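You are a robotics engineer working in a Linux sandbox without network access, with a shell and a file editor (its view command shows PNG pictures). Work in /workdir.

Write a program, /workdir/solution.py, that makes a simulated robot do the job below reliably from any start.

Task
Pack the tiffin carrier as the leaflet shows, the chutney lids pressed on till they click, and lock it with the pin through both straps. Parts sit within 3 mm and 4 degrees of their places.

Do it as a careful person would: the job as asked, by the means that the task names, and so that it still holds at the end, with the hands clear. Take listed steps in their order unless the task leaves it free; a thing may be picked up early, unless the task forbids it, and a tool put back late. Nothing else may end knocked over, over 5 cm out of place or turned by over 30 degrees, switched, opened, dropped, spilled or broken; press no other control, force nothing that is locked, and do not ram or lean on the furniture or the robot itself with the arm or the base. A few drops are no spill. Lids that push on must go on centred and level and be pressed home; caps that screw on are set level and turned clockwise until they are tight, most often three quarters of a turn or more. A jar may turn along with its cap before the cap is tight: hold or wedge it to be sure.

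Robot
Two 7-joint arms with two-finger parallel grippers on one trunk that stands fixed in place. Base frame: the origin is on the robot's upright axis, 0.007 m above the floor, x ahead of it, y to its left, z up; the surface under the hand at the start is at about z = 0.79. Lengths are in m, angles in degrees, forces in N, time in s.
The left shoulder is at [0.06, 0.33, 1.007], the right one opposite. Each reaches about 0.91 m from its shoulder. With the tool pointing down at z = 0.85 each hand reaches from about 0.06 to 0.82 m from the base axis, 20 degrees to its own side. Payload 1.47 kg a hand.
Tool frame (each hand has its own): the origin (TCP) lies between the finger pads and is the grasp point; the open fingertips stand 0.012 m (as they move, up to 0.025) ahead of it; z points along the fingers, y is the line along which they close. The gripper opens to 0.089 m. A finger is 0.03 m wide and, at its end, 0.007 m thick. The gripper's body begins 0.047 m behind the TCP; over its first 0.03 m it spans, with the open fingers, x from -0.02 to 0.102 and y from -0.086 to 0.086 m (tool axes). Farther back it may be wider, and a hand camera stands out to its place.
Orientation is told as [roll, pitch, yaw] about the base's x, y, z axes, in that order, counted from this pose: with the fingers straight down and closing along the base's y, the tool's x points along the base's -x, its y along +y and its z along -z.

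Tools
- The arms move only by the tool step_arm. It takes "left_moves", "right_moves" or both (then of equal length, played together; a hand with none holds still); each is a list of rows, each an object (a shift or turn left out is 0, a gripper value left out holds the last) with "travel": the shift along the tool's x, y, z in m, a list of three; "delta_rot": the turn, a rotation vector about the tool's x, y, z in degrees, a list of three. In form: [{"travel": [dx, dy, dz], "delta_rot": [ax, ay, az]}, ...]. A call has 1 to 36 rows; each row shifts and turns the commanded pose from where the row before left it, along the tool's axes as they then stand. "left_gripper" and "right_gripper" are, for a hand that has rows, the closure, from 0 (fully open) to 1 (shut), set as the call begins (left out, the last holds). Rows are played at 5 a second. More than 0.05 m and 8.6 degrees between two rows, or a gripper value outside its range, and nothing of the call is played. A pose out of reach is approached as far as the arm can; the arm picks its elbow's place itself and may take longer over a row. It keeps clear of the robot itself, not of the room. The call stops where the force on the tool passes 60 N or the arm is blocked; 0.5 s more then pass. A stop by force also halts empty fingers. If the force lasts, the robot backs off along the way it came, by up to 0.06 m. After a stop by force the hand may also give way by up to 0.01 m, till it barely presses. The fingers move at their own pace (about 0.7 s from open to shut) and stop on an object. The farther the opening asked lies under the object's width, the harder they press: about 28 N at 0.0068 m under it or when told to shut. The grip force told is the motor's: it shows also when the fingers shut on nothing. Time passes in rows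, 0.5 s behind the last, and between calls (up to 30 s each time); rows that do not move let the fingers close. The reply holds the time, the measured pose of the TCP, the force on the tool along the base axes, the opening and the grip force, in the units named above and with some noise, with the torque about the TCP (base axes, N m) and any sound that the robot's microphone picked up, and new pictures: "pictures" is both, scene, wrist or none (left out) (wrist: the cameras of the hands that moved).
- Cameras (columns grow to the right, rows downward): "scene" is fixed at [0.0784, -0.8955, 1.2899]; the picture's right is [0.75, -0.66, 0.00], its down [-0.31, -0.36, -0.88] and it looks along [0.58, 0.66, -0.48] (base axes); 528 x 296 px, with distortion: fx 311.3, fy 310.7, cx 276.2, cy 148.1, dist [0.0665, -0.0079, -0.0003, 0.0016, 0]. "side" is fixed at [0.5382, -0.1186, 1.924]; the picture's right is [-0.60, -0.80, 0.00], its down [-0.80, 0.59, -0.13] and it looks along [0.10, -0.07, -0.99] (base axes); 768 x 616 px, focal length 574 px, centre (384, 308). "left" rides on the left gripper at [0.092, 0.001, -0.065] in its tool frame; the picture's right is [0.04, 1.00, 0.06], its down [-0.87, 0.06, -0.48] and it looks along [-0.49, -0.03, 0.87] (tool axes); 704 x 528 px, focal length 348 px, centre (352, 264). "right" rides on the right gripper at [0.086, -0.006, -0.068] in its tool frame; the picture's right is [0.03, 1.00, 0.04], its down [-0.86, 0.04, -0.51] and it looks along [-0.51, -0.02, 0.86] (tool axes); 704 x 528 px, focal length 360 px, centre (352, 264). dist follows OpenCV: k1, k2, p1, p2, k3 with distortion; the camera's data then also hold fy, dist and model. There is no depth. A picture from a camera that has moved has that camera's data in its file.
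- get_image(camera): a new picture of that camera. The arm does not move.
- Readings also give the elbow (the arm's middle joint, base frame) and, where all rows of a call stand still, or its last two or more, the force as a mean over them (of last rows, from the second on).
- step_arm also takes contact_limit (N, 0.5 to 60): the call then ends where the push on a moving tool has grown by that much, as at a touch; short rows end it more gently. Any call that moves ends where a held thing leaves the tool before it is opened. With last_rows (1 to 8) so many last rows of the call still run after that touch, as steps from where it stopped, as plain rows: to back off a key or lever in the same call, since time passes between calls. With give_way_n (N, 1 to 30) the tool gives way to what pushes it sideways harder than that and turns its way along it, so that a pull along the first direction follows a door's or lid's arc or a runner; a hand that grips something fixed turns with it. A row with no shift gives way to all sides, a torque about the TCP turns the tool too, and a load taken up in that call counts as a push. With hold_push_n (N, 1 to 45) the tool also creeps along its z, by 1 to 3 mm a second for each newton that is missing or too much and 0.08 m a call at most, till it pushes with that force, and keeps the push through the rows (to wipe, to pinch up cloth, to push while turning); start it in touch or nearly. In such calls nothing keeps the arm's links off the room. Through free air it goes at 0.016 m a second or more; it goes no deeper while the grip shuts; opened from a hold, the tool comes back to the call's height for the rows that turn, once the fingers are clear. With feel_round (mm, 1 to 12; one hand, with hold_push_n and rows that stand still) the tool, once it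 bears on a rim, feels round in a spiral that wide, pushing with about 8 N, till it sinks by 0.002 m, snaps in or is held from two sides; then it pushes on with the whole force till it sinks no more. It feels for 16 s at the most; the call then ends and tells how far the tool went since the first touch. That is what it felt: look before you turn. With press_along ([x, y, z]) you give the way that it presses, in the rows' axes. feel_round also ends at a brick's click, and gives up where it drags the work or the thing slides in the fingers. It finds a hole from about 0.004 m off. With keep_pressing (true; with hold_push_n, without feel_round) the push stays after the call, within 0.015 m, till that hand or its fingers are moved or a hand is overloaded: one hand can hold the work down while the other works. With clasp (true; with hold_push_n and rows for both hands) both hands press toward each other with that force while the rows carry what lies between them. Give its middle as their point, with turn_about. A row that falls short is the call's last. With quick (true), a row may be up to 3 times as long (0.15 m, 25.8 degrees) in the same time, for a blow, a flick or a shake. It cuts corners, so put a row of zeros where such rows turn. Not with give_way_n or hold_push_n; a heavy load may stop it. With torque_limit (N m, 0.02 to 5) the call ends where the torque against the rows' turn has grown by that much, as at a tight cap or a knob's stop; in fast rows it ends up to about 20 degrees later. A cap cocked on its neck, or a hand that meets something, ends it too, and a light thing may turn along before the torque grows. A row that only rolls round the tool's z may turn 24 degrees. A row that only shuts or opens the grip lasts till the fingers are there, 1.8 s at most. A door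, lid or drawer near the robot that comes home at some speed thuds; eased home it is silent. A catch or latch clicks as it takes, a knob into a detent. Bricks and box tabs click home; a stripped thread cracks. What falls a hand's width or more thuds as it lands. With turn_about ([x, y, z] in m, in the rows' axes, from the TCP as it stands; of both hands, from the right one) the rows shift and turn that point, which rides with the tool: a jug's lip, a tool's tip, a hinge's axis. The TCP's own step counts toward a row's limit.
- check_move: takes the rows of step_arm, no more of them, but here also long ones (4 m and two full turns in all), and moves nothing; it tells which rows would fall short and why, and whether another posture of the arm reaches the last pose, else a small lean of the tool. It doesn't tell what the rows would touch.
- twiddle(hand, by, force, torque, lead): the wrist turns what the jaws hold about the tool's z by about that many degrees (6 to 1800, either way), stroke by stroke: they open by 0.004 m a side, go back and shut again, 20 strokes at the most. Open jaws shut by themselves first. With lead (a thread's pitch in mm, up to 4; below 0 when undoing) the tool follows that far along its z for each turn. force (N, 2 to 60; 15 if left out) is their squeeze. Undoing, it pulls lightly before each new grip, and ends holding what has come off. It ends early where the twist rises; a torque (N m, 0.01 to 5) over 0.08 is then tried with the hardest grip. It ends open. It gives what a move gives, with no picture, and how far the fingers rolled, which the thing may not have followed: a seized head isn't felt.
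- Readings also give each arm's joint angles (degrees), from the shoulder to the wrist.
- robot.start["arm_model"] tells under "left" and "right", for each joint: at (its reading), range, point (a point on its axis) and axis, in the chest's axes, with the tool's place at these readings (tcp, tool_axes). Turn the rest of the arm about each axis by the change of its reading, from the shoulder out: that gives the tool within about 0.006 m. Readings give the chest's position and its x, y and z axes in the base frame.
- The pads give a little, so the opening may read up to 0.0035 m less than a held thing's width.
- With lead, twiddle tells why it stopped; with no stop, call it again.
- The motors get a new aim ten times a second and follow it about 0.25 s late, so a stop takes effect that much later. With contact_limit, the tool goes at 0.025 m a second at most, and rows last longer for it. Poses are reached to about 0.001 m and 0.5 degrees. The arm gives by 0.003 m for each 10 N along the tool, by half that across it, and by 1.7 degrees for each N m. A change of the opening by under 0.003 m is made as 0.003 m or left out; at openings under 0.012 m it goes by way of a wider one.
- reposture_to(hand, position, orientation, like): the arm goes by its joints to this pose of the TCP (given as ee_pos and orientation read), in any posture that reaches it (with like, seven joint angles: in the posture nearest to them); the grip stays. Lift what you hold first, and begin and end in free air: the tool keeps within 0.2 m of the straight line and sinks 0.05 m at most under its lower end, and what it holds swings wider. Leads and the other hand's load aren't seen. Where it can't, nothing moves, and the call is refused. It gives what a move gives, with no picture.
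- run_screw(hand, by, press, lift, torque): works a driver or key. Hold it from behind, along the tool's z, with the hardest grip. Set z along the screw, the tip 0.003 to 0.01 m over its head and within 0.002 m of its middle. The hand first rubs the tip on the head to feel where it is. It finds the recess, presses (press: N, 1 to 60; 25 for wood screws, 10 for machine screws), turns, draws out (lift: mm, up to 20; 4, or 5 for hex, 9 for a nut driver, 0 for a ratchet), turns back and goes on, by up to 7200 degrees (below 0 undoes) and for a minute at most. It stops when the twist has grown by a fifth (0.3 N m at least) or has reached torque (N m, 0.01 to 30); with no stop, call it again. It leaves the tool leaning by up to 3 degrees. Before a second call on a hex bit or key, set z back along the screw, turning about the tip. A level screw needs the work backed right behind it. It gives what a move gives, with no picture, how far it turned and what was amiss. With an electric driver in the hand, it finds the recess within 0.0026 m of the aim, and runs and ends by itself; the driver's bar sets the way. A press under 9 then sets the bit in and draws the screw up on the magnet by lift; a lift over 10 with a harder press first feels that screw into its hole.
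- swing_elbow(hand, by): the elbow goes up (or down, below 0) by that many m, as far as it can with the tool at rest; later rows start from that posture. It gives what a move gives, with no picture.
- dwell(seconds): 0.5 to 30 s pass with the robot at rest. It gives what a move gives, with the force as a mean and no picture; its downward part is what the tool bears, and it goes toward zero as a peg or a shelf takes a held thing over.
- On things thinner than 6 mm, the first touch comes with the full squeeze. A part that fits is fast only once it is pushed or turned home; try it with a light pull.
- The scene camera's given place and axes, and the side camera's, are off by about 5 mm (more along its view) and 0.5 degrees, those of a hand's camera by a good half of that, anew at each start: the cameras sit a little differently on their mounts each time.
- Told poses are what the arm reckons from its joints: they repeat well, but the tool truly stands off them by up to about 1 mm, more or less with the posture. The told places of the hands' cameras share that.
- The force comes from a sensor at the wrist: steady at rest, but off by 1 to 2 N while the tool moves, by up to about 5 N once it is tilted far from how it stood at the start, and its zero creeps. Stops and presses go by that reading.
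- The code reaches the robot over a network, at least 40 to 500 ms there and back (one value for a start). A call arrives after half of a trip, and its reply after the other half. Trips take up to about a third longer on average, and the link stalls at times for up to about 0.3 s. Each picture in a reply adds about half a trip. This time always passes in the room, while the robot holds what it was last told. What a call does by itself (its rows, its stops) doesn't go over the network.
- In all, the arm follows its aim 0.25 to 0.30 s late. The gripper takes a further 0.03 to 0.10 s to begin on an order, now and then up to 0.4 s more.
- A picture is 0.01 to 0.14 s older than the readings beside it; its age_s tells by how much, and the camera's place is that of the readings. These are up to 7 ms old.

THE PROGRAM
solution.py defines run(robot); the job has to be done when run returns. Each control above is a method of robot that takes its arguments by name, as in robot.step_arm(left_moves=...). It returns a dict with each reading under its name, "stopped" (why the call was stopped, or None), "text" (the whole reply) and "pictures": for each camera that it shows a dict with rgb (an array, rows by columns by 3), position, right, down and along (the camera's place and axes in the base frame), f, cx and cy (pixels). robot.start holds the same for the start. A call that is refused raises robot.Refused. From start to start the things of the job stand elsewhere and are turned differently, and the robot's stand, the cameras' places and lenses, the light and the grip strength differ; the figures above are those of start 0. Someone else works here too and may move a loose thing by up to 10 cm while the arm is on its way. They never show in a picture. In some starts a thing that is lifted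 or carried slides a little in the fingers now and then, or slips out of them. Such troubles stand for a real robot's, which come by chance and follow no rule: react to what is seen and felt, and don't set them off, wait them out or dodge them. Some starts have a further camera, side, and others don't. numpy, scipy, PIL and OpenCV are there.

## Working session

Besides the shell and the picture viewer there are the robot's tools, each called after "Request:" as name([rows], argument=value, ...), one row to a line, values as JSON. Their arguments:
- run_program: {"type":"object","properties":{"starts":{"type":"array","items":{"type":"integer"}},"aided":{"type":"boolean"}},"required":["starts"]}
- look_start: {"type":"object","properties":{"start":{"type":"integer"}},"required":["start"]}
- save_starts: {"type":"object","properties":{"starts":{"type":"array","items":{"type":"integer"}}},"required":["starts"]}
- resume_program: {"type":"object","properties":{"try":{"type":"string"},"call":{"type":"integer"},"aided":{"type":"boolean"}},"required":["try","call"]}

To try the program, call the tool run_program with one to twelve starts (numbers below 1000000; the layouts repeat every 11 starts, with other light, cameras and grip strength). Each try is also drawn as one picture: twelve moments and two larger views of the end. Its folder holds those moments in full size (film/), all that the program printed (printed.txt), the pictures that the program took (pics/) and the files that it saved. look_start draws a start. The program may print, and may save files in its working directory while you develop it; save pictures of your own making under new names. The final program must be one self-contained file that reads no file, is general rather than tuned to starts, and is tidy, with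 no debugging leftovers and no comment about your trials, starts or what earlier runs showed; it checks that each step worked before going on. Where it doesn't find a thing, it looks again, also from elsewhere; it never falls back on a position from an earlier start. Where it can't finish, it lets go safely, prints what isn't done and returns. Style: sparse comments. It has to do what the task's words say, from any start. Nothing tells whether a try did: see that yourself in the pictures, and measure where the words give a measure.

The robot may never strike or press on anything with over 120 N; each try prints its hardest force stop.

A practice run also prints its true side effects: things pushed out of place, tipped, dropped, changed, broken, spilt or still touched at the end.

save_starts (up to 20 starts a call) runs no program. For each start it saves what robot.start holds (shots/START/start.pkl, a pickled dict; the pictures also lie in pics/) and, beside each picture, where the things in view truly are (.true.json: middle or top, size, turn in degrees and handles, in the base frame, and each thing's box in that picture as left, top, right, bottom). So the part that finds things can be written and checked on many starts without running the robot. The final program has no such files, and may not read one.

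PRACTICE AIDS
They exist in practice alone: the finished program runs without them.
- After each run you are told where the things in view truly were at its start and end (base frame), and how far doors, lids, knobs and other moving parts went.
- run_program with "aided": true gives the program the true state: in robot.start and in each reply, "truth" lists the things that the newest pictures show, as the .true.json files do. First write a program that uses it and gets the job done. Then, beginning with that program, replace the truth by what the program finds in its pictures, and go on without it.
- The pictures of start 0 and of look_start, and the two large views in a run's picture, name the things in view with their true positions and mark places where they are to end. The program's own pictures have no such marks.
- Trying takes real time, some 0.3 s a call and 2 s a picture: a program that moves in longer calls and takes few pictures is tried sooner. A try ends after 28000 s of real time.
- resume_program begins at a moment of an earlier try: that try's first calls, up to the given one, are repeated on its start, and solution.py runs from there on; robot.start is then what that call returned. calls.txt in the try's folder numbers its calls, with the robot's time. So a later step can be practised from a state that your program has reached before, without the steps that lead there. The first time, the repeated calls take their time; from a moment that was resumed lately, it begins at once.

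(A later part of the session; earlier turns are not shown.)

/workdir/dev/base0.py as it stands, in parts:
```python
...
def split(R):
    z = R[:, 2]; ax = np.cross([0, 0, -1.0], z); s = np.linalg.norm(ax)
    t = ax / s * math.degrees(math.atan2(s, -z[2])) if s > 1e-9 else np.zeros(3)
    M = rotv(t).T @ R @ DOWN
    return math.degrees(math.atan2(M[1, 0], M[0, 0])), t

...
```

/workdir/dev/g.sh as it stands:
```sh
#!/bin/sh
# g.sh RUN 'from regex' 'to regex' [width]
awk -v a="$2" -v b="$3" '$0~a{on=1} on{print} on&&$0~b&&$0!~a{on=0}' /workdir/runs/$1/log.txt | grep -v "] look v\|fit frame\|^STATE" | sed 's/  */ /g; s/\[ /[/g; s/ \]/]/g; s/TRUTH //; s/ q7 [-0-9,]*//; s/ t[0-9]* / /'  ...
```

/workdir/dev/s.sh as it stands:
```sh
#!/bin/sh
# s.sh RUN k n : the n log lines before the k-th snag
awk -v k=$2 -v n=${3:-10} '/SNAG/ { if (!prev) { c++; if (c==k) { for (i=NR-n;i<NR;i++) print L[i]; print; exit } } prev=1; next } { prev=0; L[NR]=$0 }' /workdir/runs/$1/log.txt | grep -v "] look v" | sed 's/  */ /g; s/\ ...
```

```bash
cd /workdir && dev/s.sh 015_start4 3 5; dev/s.sh 015_start4 4 5; dev/s.sh 015_start0 2 5; grep -h UNWIND runs/015_start*/log.txt | cut -c1-140; dev/g.sh 015_start2 '> thread' 'zzz' 150
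```

```text
 [190] t423 l n1 [0.769 0.208 0.742] err [-0. -0.1 0.7] 0.2 F [0.4 0.6 0.] M [-0.06 0.08 -0.01] w 55.1/0.1 3 
 [191] t424 l n0 [0.7689 0.2074 0.7415] F [0.1 0.2 1.1] M [-0.01 0. -0.01] w 46.9/5.0 
 [192] t426 l n1 [0.769 0.2073 0.7527] err [0. -0.6 -0.8] 0.1 F [0. 0.5 0.2] M [-0.07 0.01 -0.02] w 46.9/5.7 
< pick left
 [194] t433 l n31 [0.6896 0.0715 0.9215] err [29.2 51.6 -0.3] 31.1 F [0.4 0.2 0.2] M [-0.05 0.07 0.] w 44.9/0.1 RAISED thud
< SNAG fetch the idli slipped in the fingers
 [429] UNWIND left [-21.3, -32.2, -0.8, 110.8, 2.1, 81.5, -7.2] [-21.3, -32.2, -0.8, 110.8, 2.1, 81.5, -7.2]
 [430] t862 r n24 [0.7613 -0.5058 0.8156] err [0.2 -0.8 0.6] 0.2 F [0.9 -0.4 0.1] M [0.06 0.03 0.03] w 26.5/0.0 
 fit pin solid 0.28 moved [-0.5 -0.6 0.] [-0. 0. 0.1] d [2.8 -4.6 -0.] tilt 1.0/1 v107
 fit pin any 0.31 moved [0. 0. 0.] [0. 0. 0.] d [2.8 -4.5 -0.] tilt 1.0/1 v107
< SNAG pick the pin is not where it was
 [463] UNWIND right [-21.6, -32.3, -0.7, 111.0, 2.2, 81.4, -7.1] [-21.6, -32.3, -0.7, 111.0, 2.2, 81.4, -7.1]
 [464] t1048 r n24 [0.6512 -0.5857 0.8946] err [-1.5 -0.3 -0.7] 0.2 F [-0.3 0.1 -0.3] M [-0.03 -0.06 0.] w 28.9/0.0 
 fit pin solid 0.49 moved [0.2 0.3 0.] [0. -0. 0.4] d [-1.4 -0.4 -1.4] tilt 1.0/1 v110
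 fit pin any 0.51 moved [0. -0. 0.] [0. 0. 0.] d [-1.4 -0.4 -1.4] tilt 1.0/1 v110
< SNAG pick the pin is not where it was
  [3] UNWIND right [68.2, -35.0, -44.8, 107.5, -24.1, 98.1, -154.6] [-21.9, -32.4, -0.5, 111.1, 2.4, 81.3, -7.2]
  [4] UNWIND left [35.3, -5.1, 6.2, 94.1, 0.5, 91.0, -138.5] [-20.2, -32.4, -1.6, 111.1, 1.6, 81.3, -6.4]
  [5] UNWIND right [-21.8, -32.4, -0.5, 111.1, 2.4, 81.3, -7.3] [-21.8, -32.4, -0.5, 111.1, 2.4, 81.3, -7.3]
  [15] UNWIND left [1.4, -34.0, -14.1, 110.9, -9.1, 82.1, 2.6] [-21.9, -32.3, -0.5, 111.1, 2.3, 81.2, -7.5]
  [24] UNWIND left [-21.7, -32.4, -0.6, 111.1, 2.2, 81.3, -7.4] [-21.7, -32.4, -0.6, 111.1, 2.2, 81.3, -7.4]
  [34] UNWIND right [-29.6, -32.5, 4.1, 110.9, 6.0, 81.6, -10.5] [-22.8, -32.3, 0.1, 111.0, 2.8, 81.4, -7.7]
  [43] UNWIND right [-22.9, -32.3, 0.1, 111.0, 2.8, 81.4, -7.7] [-22.9, -32.3, 0.1, 111.0, 2.8, 81.4, -7.7]
  [60] UNWIND left [5.9, -35.2, -16.3, 111.3, -11.4, 82.5, 5.4] [-21.8, -32.3, -0.4, 111.1, 2.2, 81.3, -7.1]
  [61] UNWIND right [-22.8, -32.3, 0.1, 111.0, 2.8, 81.3, -7.7] [-22.8, -32.3, 0.1, 111.0, 2.8, 81.4, -7.7]
  [76] UNWIND left [-21.7, -32.4, -0.5, 111.1, 2.2, 81.2, -7.0] [-21.7, -32.4, -0.5, 111.1, 2.2, 81.2, -7.0]
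  [96] UNWIND left [-21.6, -32.4, -0.6, 111.1, 2.2, 81.2, -7.0] [-21.6, -32.4, -0.6, 111.1, 2.2, 81.2, -7.0]
  [102] UNWIND right [-23.6, -31.8, 0.4, 110.6, 3.3, 81.7, -8.1] [-21.6, -32.4, -0.6, 111.1, 2.2, 81.3, -7.1]
  [103] UNWIND left [-21.6, -32.4, -0.6, 111.1, 2.1, 81.2, -7.0] [-21.6, -32.4, -0.6, 111.1, 2.1, 81.2, -7.0]
  [121] UNWIND right [-21.6, -32.4, -0.6, 111.1, 2.2, 81.3, -7.1] [-21.6, -32.4, -0.6, 111.1, 2.2, 81.3, -7.1]
  [124] UNWIND right [-21.6, -32.4, -0.6, 111.1, 2.2, 81.3, -7.1] [-21.6, -32.4, -0.6, 111.1, 2.2, 81.3, -7.1]
  [142] UNWIND right [-21.6, -32.4, -0.7, 111.1, 2.2, 81.3, -7.1] [-21.6, -32.4, -0.7, 111.1, 2.2, 81.3, -7.1]
  [145] UNWIND right [-21.6, -32.4, -0.7, 111.1, 2.2, 81.3, -7.1] [-21.6, -32.4, -0.7, 111.1, 2.2, 81.3, -7.1]
  [163] UNWIND right [-21.5, -32.4, -0.7, 111.1, 2.2, 81.3, -7.1] [-21.5, -32.4, -0.7, 111.1, 2.2, 81.3, -7.1]
  [166] UNWIND right [-21.5, -32.4, -0.7, 111.1, 2.2, 81.3, -7.1] [-21.5, -32.4, -0.7, 111.1, 2.2, 81.3, -7.1]
  [169] UNWIND right [-21.5, -32.4, -0.7, 111.1, 2.2, 81.3, -7.1] [-21.5, -32.4, -0.7, 111.1, 2.2, 81.3, -7.1]
  [173] UNWIND left [36.0, -43.5, -30.0, 109.9, -28.6, 89.2, 20.3] [-21.5, -32.2, -0.6, 110.9, 2.0, 81.4, -7.0]
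  [174] UNWIND right [-21.5, -32.4, -0.7, 111.1, 2.2, 81.3, -7.1] [-21.5, -32.4, -0.7, 111.1, 2.2, 81.3, -7.1]
  [194] UNWIND left [-21.4, -32.3, -0.6, 111.0, 1.9, 81.4, -6.9] [-21.4, -32.3, -0.6, 111.0, 1.9, 81.4, -6.9]
  [199] UNWIND left [-21.4, -32.4, -0.7, 111.0, 1.9, 81.4, -6.9] [-21.4, -32.4, -0.7, 111.0, 1.9, 81.4, -6.9]
  [218] UNWIND left [-21.4, -32.3, -0.7, 111.0, 1.9, 81.4, -6.9] [-21.4, -32.3, -0.7, 111.0, 1.9, 81.4, -6.9]
  [221] UNWIND left [-21.4, -32.3, -0.7, 111.0, 1.9, 81.4, -6.9] [-21.4, -32.3, -0.7, 111.0, 1.9, 81.4, -6.9]
  [232] UNWIND left [-21.4, -32.3, -0.7, 111.0, 1.9, 81.4, -6.9] [-21.4, -32.3, -0.7, 111.0, 1.9, 81.4, -6.9]
  [246] UNWIND left [-0.8, -33.3, -13.0, 110.4, -7.7, 82.2, 1.6] [-21.6, -32.1, -0.7, 110.8, 2.3, 81.6, -7.4]
  [255] UNWIND left [-21.5, -32.1, -0.8, 110.7, 2.2, 81.7, -7.3] [-21.5, -32.1, -0.8, 110.7, 2.2, 81.7, -7.3]
  [258] UNWIND left [-21.5, -32.1, -0.8, 110.7, 2.2, 81.7, -7.3] [-21.5, -32.1, -0.8, 110.7, 2.2, 81.7, -7.3]
  [274] UNWIND left [-21.4, -32.1, -0.8, 110.7, 2.2, 81.7, -7.3] [-21.4, -32.1, -0.8, 110.7, 2.2, 81.7, -7.3]
  [277] UNWIND left [-21.4, -32.1, -0.8, 110.7, 2.2, 81.7, -7.3] [-21.4, -32.1, -0.8, 110.7, 2.2, 81.7, -7.3]
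  [295] UNWIND left [-21.4, -32.1, -0.8, 110.7, 2.2, 81.7, -7.3] [-21.4, -32.1, -0.8, 110.7, 2.2, 81.7, -7.3]
  [312] UNWIND left [-21.4, -32.1, -0.8, 110.7, 2.2, 81.7, -7.3] [-21.4, -32.1, -0.8, 110.7, 2.2, 81.7, -7.3]
  [316] UNWIND left [-21.4, -32.1, -0.8, 110.8, 2.2, 81.7, -7.3] [-21.4, -32.1, -0.8, 110.7, 2.2, 81.7, -7.3]
  [331] UNWIND left [-16.1, -32.2, -3.9, 110.6, -0.6, 81.8, -4.5] [-21.6, -32.0, -0.5, 110.6, 2.0, 81.8, -6.8]
  [373] UNWIND left [-21.5, -32.0, -0.5, 110.5, 2.0, 81.8, -6.8] [-21.5, -32.0, -0.6, 110.5, 2.0, 81.8, -6.8]
  [386] UNWIND left [-21.5, -32.0, -0.6, 110.5, 2.0, 81.8, -6.8] [-21.5, -32.0, -0.6, 110.5, 2.0, 81.8, -6.8]
  [389] UNWIND left [-21.5, -32.0, -0.6, 110.5, 2.0, 81.8, -6.8] [-21.5, -32.0, -0.6, 110.5, 2.0, 81.8, -6.8]
  [395] UNWIND right [-61.0, -36.1, 21.8, 109.5, 21.2, 86.2, -24.1] [-21.5, -32.2, -0.7, 111.0, 2.2, 81.4, -7.0]
  [396] UNWIND left [-21.5, -31.9, -0.6, 110.5, 2.0, 81.9, -6.8] [-21.5, -32.0, -0.6, 110.5, 1.9, 81.8, -6.8]
  [410] UNWIND right [-21.6, -32.3, -0.7, 111.0, 2.2, 81.4, -7.1] [-21.6, -32.3, -0.7, 111.0, 2.2, 81.4, -7.1]
  [415] UNWIND right [-21.6, -32.3, -0.7, 111.0, 2.2, 81.4, -7.1] [-21.6, -32.3, -0.7, 111.0, 2.2, 81.4, -7.1]
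  [418] UNWIND right [-21.6, -32.3, -0.7, 111.0, 2.2, 81.4, -7.1] [-21.6, -32.3, -0.7, 111.0, 2.2, 81.4, -7.1]
  [430] UNWIND right [-21.6, -32.3, -0.7, 111.0, 2.2, 81.4, -7.1] [-21.6, -32.3, -0.7, 111.0, 2.2, 81.4, -7.1]
  [433] UNWIND right [-21.6, -32.3, -0.7, 111.0, 2.2, 81.4, -7.1] [-21.6, -32.3, -0.7, 111.0, 2.2, 81.4, -7.1]
  [436] UNWIND right [-21.6, -32.3, -0.7, 111.0, 2.2, 81.4, -7.1] [-21.6, -32.3, -0.7, 111.0, 2.2, 81.4, -7.1]
  [456] UNWIND right [-21.6, -32.3, -0.7, 111.0, 2.2, 81.4, -7.1] [-21.6, -32.3, -0.7, 111.0, 2.2, 81.4, -7.1]
  [462] UNWIND left [-22.7, -32.1, 0.1, 110.6, 2.6, 81.8, -7.7] [-22.7, -32.2, 0.1, 110.9, 2.6, 81.6, -7.7]
  [463] UNWIND right [-21.6, -32.3, -0.7, 111.0, 2.2, 81.4, -7.1] [-21.6, -32.3, -0.7, 111.0, 2.2, 81.4, -7.1]
  [467] UNWIND left [-22.7, -32.2, 0.1, 110.8, 2.6, 81.6, -7.7] [-22.7, -32.2, 0.1, 110.8, 2.6, 81.6, -7.7]
  [470] UNWIND right [-21.2, -32.2, -0.7, 110.9, 1.9, 81.3, -7.0] [-21.2, -32.2, -0.8, 111.0, 1.9, 81.4, -7.1]
  [471] UNWIND right [-21.2, -32.2, -0.8, 111.0, 1.9, 81.4, -7.1] [-21.2, -32.2, -0.8, 111.0, 1.9, 81.4, -7.1]
  [481] UNWIND left [-4.4, -33.0, -10.8, 110.7, -6.2, 82.0, 0.3] [-21.6, -32.1, -0.5, 110.7, 2.0, 81.7, -7.0]
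  [490] UNWIND left [-21.5, -32.2, -0.6, 110.8, 1.9, 81.6, -6.9] [-21.5, -32.2, -0.6, 110.8, 1.9, 81.6, -6.9]
  [493] UNWIND left [-21.4, -32.2, -0.6, 110.8, 1.9, 81.6, -6.9] [-21.4, -32.2, -0.6, 110.8, 1.9, 81.6, -6.9]
  [497] UNWIND left [-21.4, -32.2, -0.6, 110.8, 1.9, 81.6, -6.9] [-21.4, -32.2, -0.6, 110.8, 1.9, 81.6, -6.9]
  [500] UNWIND right [-21.4, -32.2, -0.8, 110.9, 2.1, 81.4, -7.2] [-21.4, -32.3, -0.8, 111.0, 2.1, 81.4, -7.2]
  [501] UNWIND right [-21.4, -32.3, -0.8, 111.0, 2.1, 81.4, -7.2] [-21.4, -32.3, -0.8, 111.0, 2.1, 81.4, -7.2]
  [511] UNWIND left [1.8, -34.0, -14.4, 110.9, -9.2, 81.9, 2.7] [-22.0, -32.4, -0.4, 111.2, 2.4, 81.2, -7.3]
  [520] UNWIND left [-21.9, -32.4, -0.4, 111.1, 2.3, 81.2, -7.1] [-21.9, -32.4, -0.4, 111.1, 2.3, 81.2, -7.1]
  [523] UNWIND left [-21.9, -32.4, -0.4, 111.1, 2.3, 81.2, -7.1] [-21.9, -32.4, -0.4, 111.1, 2.3, 81.2, -7.1]
  [527] UNWIND left [-21.9, -32.4, -0.4, 111.1, 2.3, 81.2, -7.1] [-21.9, -32.4, -0.4, 111.1, 2.3, 81.2, -7.1]
  [530] UNWIND right [-15.6, -32.3, -4.5, 110.9, -0.5, 81.3, -5.1] [-21.5, -32.3, -0.8, 111.0, 2.4, 81.4, -7.5]
  [531] UNWIND right [-21.5, -32.3, -0.8, 111.0, 2.4, 81.4, -7.5] [-21.5, -32.3, -0.8, 110.9, 2.4, 81.4, -7.4]
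  [541] UNWIND left [-1.4, -33.6, -12.7, 111.0, -7.5, 81.8, 1.5] [-21.5, -32.2, -0.7, 110.9, 2.2, 81.4, -7.2]
  [550] UNWIND left [-21.4, -32.3, -0.8, 111.0, 2.2, 81.4, -7.1] [-21.4, -32.3, -0.8, 111.0, 2.2, 81.4, -7.1]
  [553] UNWIND left [-21.4, -32.3, -0.8, 111.0, 2.1, 81.4, -7.1] [-21.4, -32.3, -0.8, 111.0, 2.1, 81.4, -7.1]
  [568] UNWIND left [-3.6, -32.9, -11.3, 110.3, -6.4, 82.0, 0.2] [-21.5, -32.2, -0.6, 110.8, 2.0, 81.6, -7.0]
  [577] UNWIND left [-3.9, -33.3, -11.3, 110.9, -6.3, 81.8, 0.1] [-21.5, -32.2, -0.8, 110.9, 2.2, 81.5, -7.4]
  [611] UNWIND left [-21.3, -32.3, -0.8, 110.9, 2.1, 81.4, -7.3] [-21.3, -32.3, -0.8, 110.9, 2.1, 81.4, -7.3]
  [615] UNWIND left [-21.3, -32.3, -0.8, 110.9, 2.1, 81.4, -7.3] [-21.3, -32.3, -0.8, 110.9, 2.1, 81.4, -7.3]
  [618] UNWIND right [-11.8, -33.1, -6.4, 111.3, -2.8, 81.4, -2.7] [-20.7, -32.4, -1.0, 111.1, 1.6, 81.4, -6.5]
  [3] UNWIND left [90.2, -37.4, -55.1, 101.6, -30.4, 100.3, -144.6] [-21.5, -32.2, -0.6, 110.9, 2.1, 81.5, -7.1]
  [4] UNWIND right [-13.2, 34.2, 58.4, 53.5, -29.7, 104.8, -148.1] [-21.9, -32.3, -0.5, 111.0, 2.4, 81.5, -7.4]
  [5] UNWIND right [-21.9, -32.3, -0.5, 111.0, 2.4, 81.5, -7.4] [-21.9, -32.2, -0.5, 110.9, 2.3, 81.5, -7.5]
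  [15] UNWIND left [1.4, -34.0, -14.2, 110.6, -9.1, 82.3, 3.0] [-21.7, -32.3, -0.5, 111.0, 2.1, 81.4, -7.0]
  [24] UNWIND left [-21.6, -32.4, -0.5, 111.1, 2.0, 81.3, -6.9] [-21.6, -32.4, -0.5, 111.0, 2.0, 81.3, -6.9]
  [35] UNWIND right [-71.7, -39.1, 26.7, 109.3, 27.1, 88.4, -29.6] [-21.8, -32.1, -0.7, 110.8, 2.4, 81.7, -7.4]
  [44] UNWIND right [-21.9, -32.1, -0.6, 110.8, 2.5, 81.7, -7.5] [-21.9, -32.1, -0.6, 110.8, 2.5, 81.7, -7.5]
  [59] UNWIND right [-21.8, -32.1, -0.6, 110.8, 2.5, 81.7, -7.5] [-21.8, -32.1, -0.6, 110.8, 2.5, 81.7, -7.5]
  [66] UNWIND left [3.5, -33.7, -15.6, 110.4, -9.8, 82.5, 3.5] [-21.7, -32.4, -0.5, 111.2, 2.3, 81.2, -7.2]
  [68] UNWIND right [-21.8, -32.1, -0.6, 110.8, 2.5, 81.7, -7.5] [-21.8, -32.1, -0.6, 110.8, 2.5, 81.7, -7.5]
  [69] UNWIND right [-21.8, -32.1, -0.6, 110.8, 2.5, 81.7, -7.5] [-21.8, -32.1, -0.6, 110.8, 2.5, 81.7, -7.5]
  [79] UNWIND left [-1.4, -33.4, -12.4, 110.6, -7.7, 82.0, 1.6] [-21.6, -32.2, -0.5, 111.0, 2.0, 81.4, -7.2]
  [89] UNWIND right [-1.5, -33.7, -12.6, 111.0, -7.4, 82.0, 1.7] [-21.5, -32.3, -0.6, 111.0, 1.9, 81.5, -6.9]
  [90] UNWIND left [-21.5, -32.3, -0.6, 111.0, 2.0, 81.4, -7.1] [-21.4, -32.3, -0.6, 110.9, 2.0, 81.4, -7.1]
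  [105] UNWIND right [-21.3, -32.3, -0.7, 111.0, 1.9, 81.4, -6.8] [-21.3, -32.3, -0.7, 111.0, 1.9, 81.4, -6.8]
  [125] UNWIND right [-21.3, -32.3, -0.7, 111.0, 1.9, 81.4, -6.8] [-21.3, -32.3, -0.7, 111.0, 1.9, 81.4, -6.8]
  [130] UNWIND right [-21.3, -32.3, -0.7, 111.0, 1.8, 81.4, -6.8] [-21.3, -32.3, -0.7, 111.0, 1.8, 81.4, -6.8]
  [149] UNWIND right [-21.3, -32.3, -0.7, 111.0, 1.8, 81.4, -6.8] [-21.3, -32.3, -0.7, 111.0, 1.8, 81.4, -6.8]
  [152] UNWIND right [-21.3, -32.3, -0.7, 111.0, 1.8, 81.4, -6.8] [-21.3, -32.3, -0.7, 111.0, 1.8, 81.4, -6.8]
  [170] UNWIND right [-21.3, -32.3, -0.7, 111.0, 1.8, 81.4, -6.8] [-21.3, -32.3, -0.7, 111.0, 1.8, 81.4, -6.8]
  [173] UNWIND right [-21.3, -32.3, -0.7, 111.0, 1.8, 81.4, -6.8] [-21.3, -32.3, -0.7, 111.0, 1.8, 81.4, -6.8]
  [192] UNWIND right [-21.2, -32.3, -0.7, 111.0, 1.8, 81.4, -6.7] [-21.2, -32.3, -0.7, 111.0, 1.8, 81.4, -6.7]
  [195] UNWIND right [-21.2, -32.3, -0.7, 111.0, 1.8, 81.4, -6.7] [-21.2, -32.3, -0.7, 111.0, 1.8, 81.4, -6.7]
  [198] UNWIND right [-21.2, -32.3, -0.7, 111.0, 1.8, 81.4, -6.7] [-21.2, -32.3, -0.7, 111.0, 1.8, 81.4, -6.7]
  [201] UNWIND right [-21.2, -32.3, -0.7, 111.0, 1.8, 81.4, -6.7] [-21.2, -32.3, -0.7, 111.0, 1.8, 81.4, -6.7]
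  [222] UNWIND right [-21.2, -32.3, -0.7, 111.0, 1.8, 81.4, -6.7] [-21.2, -32.3, -0.7, 111.0, 1.8, 81.4, -6.7]
  [228] UNWIND left [-3.3, -33.0, -11.4, 110.5, -6.5, 81.9, 0.7] [-21.7, -32.2, -0.5, 110.9, 2.3, 81.5, -7.3]
  [229] UNWIND right [-21.2, -32.3, -0.7, 111.0, 1.8, 81.4, -6.7] [-21.2, -32.3, -0.7, 111.0, 1.8, 81.4, -6.7]
  [247] UNWIND left [-21.6, -32.3, -0.7, 110.9, 2.2, 81.5, -7.2] [-21.6, -32.3, -0.7, 110.9, 2.2, 81.5, -7.2]
  [250] UNWIND left [-21.6, -32.3, -0.7, 110.9, 2.2, 81.5, -7.2] [-21.6, -32.3, -0.7, 110.9, 2.2, 81.5, -7.2]
  [269] UNWIND left [-21.6, -32.3, -0.7, 110.9, 2.2, 81.5, -7.2] [-21.6, -32.3, -0.7, 110.9, 2.2, 81.5, -7.2]
  [272] UNWIND left [-21.6, -32.3, -0.7, 110.9, 2.2, 81.5, -7.2] [-21.6, -32.3, -0.7, 110.9, 2.2, 81.5, -7.2]
  [291] UNWIND left [-21.5, -32.3, -0.7, 110.9, 2.2, 81.5, -7.2] [-21.5, -32.3, -0.7, 110.9, 2.2, 81.5, -7.2]
  [308] UNWIND left [-21.5, -32.3, -0.7, 110.9, 2.2, 81.5, -7.2] [-21.5, -32.3, -0.7, 110.9, 2.2, 81.5, -7.2]
  [311] UNWIND left [-21.5, -32.3, -0.7, 110.9, 2.2, 81.5, -7.2] [-21.5, -32.3, -0.7, 110.9, 2.2, 81.5, -7.2]
  [329] UNWIND left [-21.5, -32.3, -0.7, 110.9, 2.1, 81.5, -7.2] [-21.5, -32.3, -0.7, 110.9, 2.1, 81.5, -7.2]
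  [342] UNWIND left [-21.5, -32.3, -0.7, 110.9, 2.1, 81.5, -7.2] [-21.5, -32.3, -0.7, 110.9, 2.1, 81.5, -7.2]
  [345] UNWIND left [-21.5, -32.3, -0.7, 110.9, 2.1, 81.5, -7.2] [-21.5, -32.3, -0.7, 110.9, 2.1, 81.5, -7.2]
  [350] UNWIND left [-21.5, -32.3, -0.7, 110.9, 2.1, 81.5, -7.2] [-21.5, -32.3, -0.7, 110.9, 2.1, 81.5, -7.2]
  [353] UNWIND left [-21.5, -32.3, -0.7, 110.9, 2.1, 81.5, -7.2] [-21.5, -32.3, -0.7, 110.9, 2.1, 81.5, -7.2]
  [357] UNWIND right [27.7, -39.8, -27.5, 109.9, -23.1, 86.4, 15.2] [-21.8, -32.3, -0.5, 111.0, 2.3, 81.5, -7.0]
  [358] UNWIND left [-21.5, -32.3, -0.7, 111.0, 2.1, 81.4, -7.2] [-21.5, -32.3, -0.7, 110.9, 2.1, 81.5, -7.2]
  [378] UNWIND right [-21.6, -32.2, -0.6, 110.9, 2.1, 81.5, -7.2] [-21.6, -32.2, -0.6, 110.9, 2.1, 81.5, -7.2]
  [384] UNWIND left [-26.6, -32.4, 2.4, 111.1, 4.5, 81.5, -9.2] [-22.9, -32.3, 0.2, 110.9, 2.8, 81.5, -7.6]
  [385] UNWIND right [-21.6, -32.2, -0.6, 110.9, 2.1, 81.5, -7.2] [-21.6, -32.2, -0.6, 110.9, 2.1, 81.5, -7.2]
  [400] UNWIND left [6.5, -34.8, -17.0, 111.0, -11.6, 82.4, 5.2] [-21.8, -32.3, -0.6, 111.1, 2.3, 81.3, -7.3]
  [410] UNWIND left [4.6, -34.1, -16.1, 110.6, -10.3, 82.4, 3.7] [-21.6, -32.3, -0.6, 111.1, 2.1, 81.3, -7.2]
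  [431] UNWIND left [-21.5, -32.4, -0.7, 111.1, 2.1, 81.3, -7.1] [-21.5, -32.4, -0.7, 111.1, 2.1, 81.3, -7.1]
  [435] UNWIND left [-21.5, -32.4, -0.7, 111.1, 2.1, 81.3, -7.1] [-21.5, -32.4, -0.7, 111.1, 2.1, 81.3, -7.1]
  [438] UNWIND right [-27.2, -32.4, 2.7, 110.9, 4.9, 81.7, -9.3] [-22.3, -32.2, -0.2, 111.0, 2.6, 81.3, -7.3]
  [3] UNWIND right [81.6, -38.7, -57.4, 99.4, -32.6, 101.6, -156.6] [-21.7, -32.2, -0.5, 110.8, 2.1, 81.6, -7.3]
  [4] UNWIND left [38.2, -6.6, 2.6, 95.7, 0.4, 90.7, -139.0] [-21.2, -32.2, -0.9, 110.8, 2.0, 81.5, -7.0]
  [5] UNWIND right [-21.6, -32.1, -0.6, 110.7, 2.1, 81.7, -7.4] [-21.6, -32.1, -0.6, 110.7, 2.1, 81.7, -7.4]
  [15] UNWIND left [1.9, -34.0, -14.4, 110.6, -9.2, 82.4, 2.9] [-20.7, -32.3, -1.0, 110.9, 1.6, 81.5, -6.7]
  [24] UNWIND left [-20.6, -32.2, -1.1, 110.9, 1.6, 81.4, -6.7] [-20.6, -32.2, -1.1, 110.9, 1.6, 81.4, -6.7]
  [35] UNWIND right [-47.3, -33.5, 14.5, 110.4, 14.6, 83.4, -18.2] [-21.7, -32.2, -0.6, 110.9, 2.4, 81.5, -7.3]
  [44] UNWIND right [-21.8, -32.3, -0.6, 110.9, 2.5, 81.5, -7.4] [-21.8, -32.3, -0.6, 110.9, 2.5, 81.5, -7.4]
  [60] UNWIND left [-13.4, -32.9, -5.0, 111.1, -1.9, 81.7, -2.9] [-20.3, -32.2, -1.3, 110.8, 1.4, 81.5, -6.3]
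  [61] UNWIND right [-21.8, -32.3, -0.6, 111.0, 2.4, 81.4, -7.4] [-21.8, -32.3, -0.6, 110.9, 2.5, 81.5, -7.4]
  [77] UNWIND left [-20.1, -32.1, -1.4, 110.8, 1.4, 81.5, -6.6] [-20.1, -32.2, -1.4, 110.8, 1.4, 81.5, -6.6]
  [87] UNWIND left [-20.1, -32.2, -1.4, 110.8, 1.4, 81.5, -6.6] [-20.1, -32.2, -1.4, 110.8, 1.4, 81.5, -6.6]
  [94] UNWIND right [-36.1, -32.9, 8.0, 110.9, 9.1, 82.2, -13.2] [-21.8, -32.2, -0.5, 110.9, 2.3, 81.5, -7.2]
  [95] UNWIND right [-21.8, -32.2, -0.5, 110.9, 2.3, 81.5, -7.2] [-21.9, -32.2, -0.4, 110.9, 2.3, 81.5, -7.2]
  [105] UNWIND left [-0.1, -33.5, -13.3, 110.4, -8.1, 82.6, 2.4] [-21.2, -32.1, -0.8, 110.8, 2.0, 81.7, -6.7]
  [114] UNWIND left [-21.1, -32.1, -0.9, 110.7, 1.9, 81.7, -6.7] [-21.1, -32.1, -0.9, 110.7, 1.9, 81.7, -6.7]
  [116] UNWIND right [-1.5, -33.7, -12.5, 111.3, -7.5, 81.6, 1.5] [-21.3, -32.3, -0.8, 111.0, 2.1, 81.3, -7.1]
  [136] UNWIND left [-21.1, -32.1, -0.9, 110.7, 1.9, 81.7, -6.7] [-21.1, -32.1, -0.9, 110.7, 1.9, 81.7, -6.7]
  [142] UNWIND right [-12.9, -32.7, -5.6, 110.9, -2.2, 81.6, -3.2] [-21.3, -32.3, -0.6, 111.0, 1.8, 81.4, -6.9]
  [143] UNWIND left [-21.0, -32.1, -0.9, 110.7, 1.9, 81.7, -6.7] [-21.0, -32.1, -0.9, 110.7, 1.9, 81.7, -6.7]
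  [161] UNWIND right [-21.2, -32.3, -0.7, 111.0, 1.8, 81.4, -6.8] [-21.2, -32.3, -0.7, 111.0, 1.8, 81.4, -6.8]
  [164] UNWIND right [-21.2, -32.3, -0.7, 111.0, 1.8, 81.4, -6.8] [-21.2, -32.3, -0.7, 111.0, 1.8, 81.4, -6.8]
  [182] UNWIND right [-21.2, -32.3, -0.7, 111.0, 1.8, 81.4, -6.8] [-21.2, -32.3, -0.7, 111.0, 1.8, 81.4, -6.8]
  [185] UNWIND right [-21.2, -32.3, -0.7, 111.0, 1.8, 81.4, -6.8] [-21.2, -32.3, -0.7, 111.0, 1.8, 81.4, -6.8]
  [199] UNWIND left [-24.8, -32.1, 1.3, 110.7, 3.8, 81.6, -8.7] [-21.8, -32.3, -0.6, 111.1, 2.3, 81.4, -7.5]
  [201] UNWIND right [-21.2, -32.3, -0.7, 111.0, 1.7, 81.4, -6.8] [-21.2, -32.3, -0.7, 111.0, 1.7, 81.4, -6.8]
  [202] UNWIND right [-21.2, -32.3, -0.7, 111.0, 1.7, 81.4, -6.8] [-21.2, -32.3, -0.7, 111.0, 1.7, 81.4, -6.8]
  [212] UNWIND left [-3.5, -33.0, -11.2, 110.5, -6.6, 82.2, 0.8] [-21.5, -32.1, -0.5, 110.8, 1.9, 81.6, -7.0]
  [221] UNWIND left [-21.4, -32.1, -0.6, 110.7, 1.9, 81.7, -6.9] [-21.4, -32.1, -0.6, 110.7, 1.9, 81.7, -6.9]
  [224] UNWIND left [-21.4, -32.1, -0.6, 110.7, 1.9, 81.7, -6.9] [-21.4, -32.1, -0.6, 110.7, 1.9, 81.7, -6.9]
  [227] UNWIND left [-21.4, -32.1, -0.6, 110.7, 1.9, 81.7, -6.9] [-21.4, -32.1, -0.6, 110.7, 1.9, 81.7, -6.9]
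  [231] UNWIND right [-17.8, -31.8, -3.0, 110.5, 0.6, 81.6, -5.6] [-21.4, -32.1, -0.7, 110.8, 2.3, 81.7, -7.2]
  [232] UNWIND left [-21.4, -32.1, -0.6, 110.8, 1.9, 81.7, -6.9] [-21.4, -32.1, -0.6, 110.7, 1.9, 81.7, -6.9]
  [250] UNWIND right [-21.4, -32.3, -0.6, 111.1, 2.0, 81.3, -7.1] [-21.4, -32.3, -0.6, 111.1, 2.0, 81.3, -7.1]
  [253] UNWIND right [-21.4, -32.3, -0.6, 111.1, 2.0, 81.3, -7.1] [-21.4, -32.3, -0.6, 111.1, 2.0, 81.3, -7.1]
  [256] UNWIND right [-21.4, -32.3, -0.6, 111.1, 2.0, 81.3, -7.1] [-21.4, -32.3, -0.6, 111.1, 2.0, 81.3, -7.1]
  [259] UNWIND right [-21.4, -32.3, -0.6, 111.1, 2.0, 81.3, -7.1] [-21.4, -32.3, -0.6, 111.1, 2.0, 81.3, -7.1]
  [279] UNWIND right [-21.4, -32.3, -0.6, 111.1, 2.0, 81.3, -7.1] [-21.4, -32.3, -0.6, 111.1, 2.0, 81.3, -7.1]
  [285] UNWIND left [10.7, -35.2, -19.1, 110.2, -13.6, 83.5, 6.9] [-21.6, -32.1, -0.6, 110.8, 2.2, 81.5, -7.3]
  [286] UNWIND right [-21.4, -32.4, -0.7, 111.1, 2.0, 81.3, -7.1] [-21.4, -32.3, -0.7, 111.0, 2.0, 81.3, -7.1]
  [304] UNWIND left [-21.4, -32.1, -0.7, 110.8, 2.1, 81.6, -7.2] [-21.4, -32.1, -0.7, 110.8, 2.1, 81.6, -7.2]
  [307] UNWIND left [-21.4, -32.1, -0.7, 110.8, 2.1, 81.6, -7.2] [-21.4, -32.1, -0.7, 110.8, 2.1, 81.6, -7.2]
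  [325] UNWIND left [-21.4, -32.2, -0.7, 110.8, 2.1, 81.6, -7.2] [-21.4, -32.2, -0.7, 110.8, 2.1, 81.5, -7.2]
  [328] UNWIND left [-21.4, -32.2, -0.7, 110.8, 2.1, 81.5, -7.2] [-21.4, -32.2, -0.7, 110.8, 2.1, 81.5, -7.2]
  [346] UNWIND left [-21.4, -32.2, -0.7, 110.8, 2.1, 81.5, -7.2] [-21.4, -32.2, -0.7, 110.8, 2.1, 81.5, -7.2]
  [358] UNWIND left [-21.4, -32.2, -0.7, 110.8, 2.1, 81.6, -7.2] [-21.4, -32.2, -0.7, 110.8, 2.1, 81.5, -7.2]
  [361] UNWIND left [-21.4, -32.2, -0.7, 110.8, 2.1, 81.5, -7.2] [-21.4, -32.2, -0.7, 110.8, 2.1, 81.6, -7.2]
  [379] UNWIND left [-21.4, -32.2, -0.8, 110.8, 2.1, 81.6, -7.2] [-21.4, -32.2, -0.8, 110.8, 2.1, 81.6, -7.2]
  [390] UNWIND left [-21.4, -32.2, -0.8, 110.8, 2.1, 81.6, -7.2] [-21.4, -32.2, -0.8, 110.8, 2.1, 81.6, -7.2]
  [393] UNWIND left [-21.4, -32.2, -0.8, 110.8, 2.1, 81.6, -7.2] [-21.4, -32.2, -0.8, 110.8, 2.1, 81.6, -7.2]
  [398] UNWIND left [-21.4, -32.2, -0.8, 110.8, 2.1, 81.6, -7.2] [-21.4, -32.2, -0.8, 110.8, 2.1, 81.6, -7.2]
  [401] UNWIND left [-21.4, -32.2, -0.8, 110.8, 2.1, 81.6, -7.2] [-21.4, -32.2, -0.8, 110.8, 2.1, 81.6, -7.2]
  [404] UNWIND left [-21.4, -32.2, -0.8, 110.8, 2.1, 81.6, -7.2] [-21.4, -32.2, -0.8, 110.8, 2.1, 81.6, -7.2]
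  [424] UNWIND left [-21.3, -32.2, -0.8, 110.8, 2.1, 81.6, -7.2] [-21.3, -32.2, -0.8, 110.8, 2.1, 81.6, -7.2]
  [429] UNWIND left [-21.3, -32.2, -0.8, 110.8, 2.1, 81.5, -7.2] [-21.3, -32.2, -0.8, 110.8, 2.1, 81.5, -7.2]
  [433] UNWIND left [-21.3, -32.2, -0.8, 110.8, 2.1, 81.6, -7.1] [-21.3, -32.2, -0.8, 110.8, 2.1, 81.6, -7.2]
  [436] UNWIND right [-45.6, -33.7, 13.7, 110.4, 13.6, 83.3, -17.3] [-21.6, -32.2, -0.6, 110.9, 2.1, 81.5, -7.2]
  [437] UNWIND right [-21.6, -32.2, -0.6, 110.9, 2.1, 81.5, -7.2] [-21.7, -32.3, -0.5, 110.9, 2.2, 81.5, -7.3]
  [447] UNWIND left [1.7, -33.8, -14.3, 110.6, -9.0, 82.3, 3.0] [-21.6, -32.3, -0.6, 111.0, 2.2, 81.5, -7.2]
  [456] UNWIND left [-21.5, -32.3, -0.7, 110.9, 2.1, 81.5, -7.1] [-21.5, -32.3, -0.7, 110.9, 2.1, 81.5, -7.1]
  [459] UNWIND left [-21.5, -32.3, -0.7, 110.9, 2.1, 81.5, -7.1] [-21.5, -32.3, -0.7, 110.9, 2.1, 81.5, -7.1]
  [463] UNWIND left [-21.5, -32.3, -0.7, 110.9, 2.1, 81.5, -7.1] [-21.5, -32.3, -0.7, 110.9, 2.1, 81.5, -7.1]
  [466] UNWIND right [-56.7, -35.7, 19.6, 110.2, 19.2, 84.9, -22.1] [-21.7, -32.3, -0.5, 111.0, 2.1, 81.3, -7.0]
  [467] UNWIND right [-21.7, -32.3, -0.5, 111.0, 2.1, 81.3, -7.0] [-21.8, -32.3, -0.4, 111.0, 2.2, 81.3, -7.1]
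  [477] UNWIND left [-1.2, -33.6, -12.4, 110.7, -7.8, 82.0, 1.9] [-21.3, -32.4, -0.6, 111.2, 1.8, 81.2, -6.8]
  [486] UNWIND left [-21.2, -32.4, -0.8, 111.1, 1.8, 81.2, -6.8] [-21.2, -32.4, -0.8, 111.1, 1.8, 81.2, -6.8]
  [489] UNWIND left [-21.2, -32.4, -0.8, 111.1, 1.8, 81.2, -6.8] [-21.2, -32.4, -0.8, 111.1, 1.8, 81.2, -6.8]
  [493] UNWIND left [-21.2, -32.4, -0.8, 111.1, 1.8, 81.2, -6.8] [-21.2, -32.4, -0.8, 111.1, 1.8, 81.2, -6.8]
  [496] UNWIND right [-63.5, -37.2, 23.0, 110.0, 22.7, 86.4, -25.2] [-21.8, -32.3, -0.4, 111.1, 2.1, 81.3, -6.9]
  [497] UNWIND right [-21.8, -32.3, -0.4, 111.1, 2.1, 81.3, -6.9] [-21.9, -32.4, -0.4, 111.1, 2.1, 81.3, -6.9]
  [507] UNWIND left [-3.0, -33.6, -11.6, 111.2, -6.6, 81.5, 0.6] [-21.7, -32.1, -0.7, 110.7, 2.4, 81.7, -7.1]
  [516] UNWIND left [-21.6, -32.1, -0.7, 110.7, 2.3, 81.7, -7.0] [-21.6, -32.1, -0.7, 110.7, 2.3, 81.7, -7.0]
  [519] UNWIND left [-21.6, -32.1, -0.7, 110.8, 2.3, 81.6, -7.0] [-21.6, -32.1, -0.7, 110.8, 2.3, 81.6, -7.0]
  [523] UNWIND left [-21.6, -32.1, -0.7, 110.8, 2.3, 81.6, -6.9] [-21.6, -32.1, -0.7, 110.8, 2.3, 81.6, -7.0]
  [526] UNWIND right [-70.9, -39.0, 26.5, 109.4, 26.7, 88.4, -28.7] [-21.9, -32.1, -0.4, 110.8, 2.3, 81.6, -7.1]
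  [527] UNWIND right [-21.9, -32.1, -0.4, 110.8, 2.3, 81.6, -7.1] [-22.0, -32.2, -0.4, 110.8, 2.4, 81.6, -7.1]
  [537] UNWIND left [1.5, -34.2, -13.9, 110.9, -9.3, 82.3, 3.4] [-20.9, -32.4, -0.9, 111.2, 1.6, 81.2, -6.5]
  [546] UNWIND left [-20.8, -32.5, -0.9, 111.2, 1.5, 81.2, -6.4] [-20.8, -32.5, -0.9, 111.2, 1.5, 81.2, -6.4]
  [549] UNWIND left [-20.8, -32.5, -1.0, 111.2, 1.5, 81.2, -6.4] [-20.8, -32.5, -1.0, 111.2, 1.5, 81.2, -6.4]
  [553] UNWIND left [-20.8, -32.5, -1.0, 111.2, 1.5, 81.2, -6.4] [-20.8, -32.5, -1.0, 111.2, 1.5, 81.2, -6.4]
  [556] UNWIND right [-56.5, -35.3, 19.5, 109.9, 19.1, 85.1, -22.3] [-21.7, -32.3, -0.5, 111.0, 2.3, 81.5, -7.1]
> thread [393] right
> watch_pin [393] right
 load pin [1.0, 0.89, 0.42, 0.41] moved(tool) [-0.2 0. -1.1] [0. -0.3 0.1] d [-0.6 0.5 0.1] tilt 0.5/1 v095
 [395] l n23 [0.5405 -0.0254 0.9007] err [-0.9 -0.3 -0.3] 0.3 F [1. 0.2 -0.3] M [-0.04 0.1 0.02] w 29.2/0.1 
 down v096 [0.9] play [0.4 0.4] top d [-0.4 0.8 -0.3] tilt 0.0/0 frame 0.87 d [-0.8 0.4 0.1] yaw -90.0 -90.0 eye [29. 5. 285.]
 [397] l n10 [0.5011 -0.0052 0.8399] err [0.3 0.7 -0.3] 0.2 F [1.1 0.3 0.4] M [-0.04 0.14 0.03] w 29.2/0.1 
 [399] l n23 [0.4002 0.4598 1.2192] err [0.2 -0.2 -0.8] 0.1 F [1. 0.6 0.1] M [0.01 0.14 0.05] w 29.2/0.0 
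 [400] UNWIND left [6.5, -34.8, -17.0, 111.0, -11.6, 82.4, 5.2] [-21.8, -32.3, -0.6, 111.1, 2.3, 81.3, -7.3]
 fit pin solid 1.00 moved [-0.5 -0. 0.3] [0.3 -0. 0.] d [-1.1 0.5 0.8] tilt 0.2/1 v097
> slide [400] right 131 [0. 0. 0.]
 [401] r n1 [0.5986 -0.2426 0.8181] err [0.7 -0.4 0.4] 0.5 F [1.3 0.2 -0.1] M [-0.04 0.2 0.03] w 13.9/27.6 8 
 [402] r n3 [0.598 -0.231 0.8175] err [0.1 -0.6 -0.2] 0.3 F [1.1 -0.1 -0.5] M [-0.01 0.16 0.04] w 13.9/27.8 1.8 
 [403] r n3 [0.5981 -0.2193 0.8184] err [0.2 -0.6 0.7] 0.3 F [1.2 -0.2 -0.4] M [0. 0.17 0.04] w 13.9/28.3 1.8 
> watch_pin [403] right
 load pin [1.0, 0.55, 0.45, 0.39] moved(tool) [0.4 0. 1.4] [-0. -0.2 0.2] d [0. -0.1 0.] tilt 0.1/1 v098
 [405] l n21 [0.5458 0.021 0.9454] err [-1.4 0.5 -0.7] 0.2 F [1. 0.2 -0.2] M [-0.03 0.16 0.03] w 29.2/0.1 
 down v099 [0.8] play [0.1 0.3] top d [-0.5 0.5 -0.3] tilt 0.0/0 frame 0.88 d [-0.6 0.2 0.1] yaw -90.0 -90.0 eye [-17. 10. 329.]
 [407] l n11 [0.4988 0.0153 0.84] err [0.2 0.3 0.2] 0.2 F [1.1 0.6 0.3] M [-0.07 0.2 -0.01] w 29.2/0.1 
 [409] l n23 [0.4013 0.4607 1.2195] err [1.3 0.7 -0.5] 0.4 F [0.8 0.7 0.] M [-0.02 0.15 0.04] w 29.2/0.1 
 [410] UNWIND left [4.6, -34.1, -16.1, 110.6, -10.3, 82.4, 3.7] [-21.6, -32.3, -0.6, 111.1, 2.1, 81.3, -7.2]
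 fit pin solid 0.93 moved [-0.5 -0. 0.2] [0.2 -0. 0.3] d [-0.8 -0.1 0.5] tilt 0.3/1 v100
> slide [410] right 22 [0. 0. 0.]
 [411] r n1 [0.5978 -0.2186 0.8188] err [0.2 0.1 0.4] 0.3 F [1.5 0.1 -0.1] M [-0.04 0.22 0.02] w 13.9/27.5 8 
 [412] r n6 [0.5979 -0.1959 0.8182] err [0.3 0.7 -0.2] 0.3 F [1.4 -0.1 -0.2] M [-0.02 0.2 0.02] w 13.9/28.2 1.8 
 [413] r n6 [0.5976 -0.1744 0.8184] err [-0. 0. -0.] 0.0 F [1.6 0.5 0.] M [-0.06 0.23 0.01] w 13.9/27.9 1.8 
 [414] r n6 [0.5976 -0.152 0.8184] err [-0. 0.3 -0.] 0.2 F [1.3 0.1 -0.3] M [-0.04 0.2 0.04] w 13.9/28.3 1.8 
 [415] r n6 [0.5975 -0.1293 0.8185] err [-0.1 0.9 0.1] 0.2 F [1.4 0.3 -0.3] M [-0.07 0.2 0.02] w 13.9/27.7 1.8 
 [416] r n6 [0.5978 -0.1088 0.8179] err [0.1 -0.7 -0.5] 0.2 F [1.2 -0.1 -0.1] M [-0.01 0.18 0.04] w 13.9/27.6 1.8 
> watch_pin [416] right
 load pin [0.94, 0.94, 0.54, 0.55] moved(tool) [-0.2 -0.5 -0.3] [-0. -0. 0.3] d [0.5 -0.3 0.6] tilt 0.3/1 v101
 fit lid solid 1.00 moved [1.3 0.2 0.] [0. 0. 0.] d [0.3 0.2 -0.3] tilt 0.0/0 v101
> slide [417] right 7 [0. 0. 0.]
 [418] r n1 [0.5985 -0.109 0.8177] err [-0.4 -0.2 -0.6] 0.3 F [1.4 0.1 -0.1] M [-0.02 0.2 0.03] w 13.9/27.8 8 
 [419] r n4 [0.5993 -0.0976 0.8186] err [0.4 -4.6 0.3] 0.3 F [1. 0.3 -0.2] M [-0.06 0.15 0.02] w 13.9/27.4 1.8 TOUCH 
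> watch_pin [419] right
 load pin [0.89, 0.89, 0.55, 0.54] moved(tool) [-0.1 0.3 -0.1] [-0. 0.3 -0.2] d [-0.6 0.7 2.] tilt 0.1/2 v102
 fit lid solid 0.98 moved [0.3 0.3 0.] [0. 0. 0.] d [0.1 0. -0.3] tilt 0.0/0 v102
> slide [420] right 20.5097 [0. 0. 0.]
 [421] r n1 [0.598 -0.0989 0.8172] err [-0.6 -1. -0.8] 0.2 F [1.2 0.3 0.5] M [0. 0.2 0.04] w 13.9/28.4 8 
 [422] r n3 [0.5986 -0.1075 0.8176] err [0. -0.5 -0.4] 0.2 F [0.9 0.4 -0.1] M [-0.07 0.15 0.01] w 13.9/27.8 8 
> slide [422] right 7 [0. 0. 0.]
 [423] r n1 [0.5987 -0.1074 0.8175] err [0.1 0.1 -0.5] 0.2 F [1. 0.3 0.] M [-0.06 0.16 0.01] w 13.9/28.2 8 
 [424] r n4 [0.598 -0.0952 0.8184] err [-0.6 -1.9 0.4] 0.2 F [1.2 0.1 -0.3] M [-0.03 0.18 0.04] w 13.9/28.1 1.8 TOUCH 
> watch_pin [424] right
 load pin [0.81, 0.81, 0.58, 0.61] moved(tool) [0. 0.2 0.4] [-0.1 0.2 0.1] d [-0.1 0.4 1.9] tilt 0.4/3 v103
 fit lid solid 0.93 moved [0.7 -0.8 0.] [0. 0. -1.5] d [0.3 0.3 -0.3] tilt 0.0/0 v103
> slide [425] right 0 [0. 0. 0.]
 [426] r n1 [0.5993 -0.0957 0.8182] err [0.7 -0.4 0.] 0.5 F [1.3 0. -0.1] M [-0.03 0.19 0.03] w 13.9/28.2 8 
 [427] r n3 [0.5989 -0.0862 0.8181] err [0.3 -0.1 -0.1] 0.3 F [1.2 0.1 0.4] M [0.12 0.18 0.04] w 13.9/28.2 1.8 
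> watch_pin [427] right
 load pin [0.7, 0.7, 0.42, 0.48] moved(tool) [-0. -0. 0.1] [0. 0. -0.] d [-0. 0.5 1.4] tilt 0.0/3 v104
 fit lid solid 0.82 moved [0.5 -1.1 0.] [0. 0. 2.8] d [0.2 0.2 -0.3] tilt 0.0/0 v104
 [429] r n0 [0.5989 -0.0862 0.8181] F [1.2 0. 0.] M [0.01 0.17 0.04] w 26.0/0.0 
 [430] r n3 [0.5993 -0.0865 0.8627] err [0.4 -0.3 -0.4] 0.1 F [1.3 -0.2 0.1] M [0.03 0.19 0.03] w 26.0/0.0 
> in_place [430] pin 2.3500
 [431] UNWIND left [-21.5, -32.4, -0.7, 111.1, 2.1, 81.3, -7.1] [-21.5, -32.4, -0.7, 111.1, 2.1, 81.3, -7.1]
 [432] r n8 [0.5916 -0.0676 0.9432] err [-0.1 0.2 -0.1] 0.2 F [1.2 0.2 0.3] M [0.02 0.19 0.09] w 26.0/0.0 
 down v105 [0.92] play [0.5 0.6] top d [-0.2 0.6 -0.3] tilt 0.0/0 frame 0.83 d [-0.7 0. 1.1] yaw -90.0 -90.0 eye [4. -16. 331.]
 fit pin any 0.88 moved [-0.5 1. 0.] [0. 0. 0.] d [0.2 2. 2.5] tilt 0.0/22 v105
< in_place True
> free_hands [433]
 [434] l n1 [0.3999 0.4603 1.2202] err [0. 0. 0.] 0.0 F [1.2 0.4 -0.2] M [-0.07 0.15 0.02] w 29.2/0.1 
 [435] UNWIND left [-21.5, -32.4, -0.7, 111.1, 2.1, 81.3, -7.1] [-21.5, -32.4, -0.7, 111.1, 2.1, 81.3, -7.1]
 [436] r n1 [0.5916 -0.0677 0.9431] err [0. 0. 0.] 0.1 F [1.2 -0.1 0.1] M [0.02 0.17 0.08] w 26.0/0.1 
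 [437] r n28 [0.3997 -0.4598 1.2199] err [-0.3 0.2 -0.1] 0.3 F [1.3 -0.2 0.1] M [0. 0.21 0.01] w 26.0/0.0 
 [438] UNWIND right [-27.2, -32.4, 2.7, 110.9, 4.9, 81.7, -9.3] [-22.3, -32.2, -0.2, 111.0, 2.6, 81.3, -7.3]
```

```bash
cd /workdir && cat > dev/q.py <<'EOF'
import re,sys,numpy as np
for run in sys.argv[1:]:
    Q={'l':[],'r':[]}
    for l in open(f'/workdir/runs/{run}/log.txt'):
        m=re.search(r'\[(\d+)\] t\d+ ([lr]) .* q7 ([-0-9,]+)',l)
        if m: Q[m[2]].append([int(m[1])]+list(map(int,m[3].split(','))))
    for k,q in Q.items():
        q=np.array(q); print(run,k,q[:,1:].min(0),q[:,1:].max(0),'worst',q[abs(q[:,1]).argmax()])
EOF
python dev/q.py 015_start0 015_start2 015_start4; python dev/f.py 015_start4 107 015_start0 110
```

```text
015_start0 l [ -23  -61  -34   45  -44   13 -138] [ 61  49  68 145  21  99 145] worst [132  61  24 -27  72  11  86 145]
015_start0 r [-123  -61  -45   43  -75   -7 -155] [ 68  87 154 140  42 109 120] worst [ 197 -123  -44  122   51   37  100  -16]
015_start2 l [ -37  -51  -55   48 -105   19 -145] [ 90  66  49 139  49 100 159] worst [   1   90  -37  -55  102  -30  100 -145]
015_start2 r [ -72  -51  -28   45  -47   27 -148] [ 42  73  58 136  27 105 114] worst [ 34 -72 -39  27 109  27  88 -30]
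015_start4 l [ -25  -61  -30   46  -20   34 -139] [ 50  63  27 140  14  91 141] worst [ 42  50  52 -15  46   6  91 141]
015_start4 r [ -71  -61  -57   39  -40   22 -157] [ 82  65  38 140  27 102 125] worst [   2   82  -39  -57   99  -33  102 -157]
```

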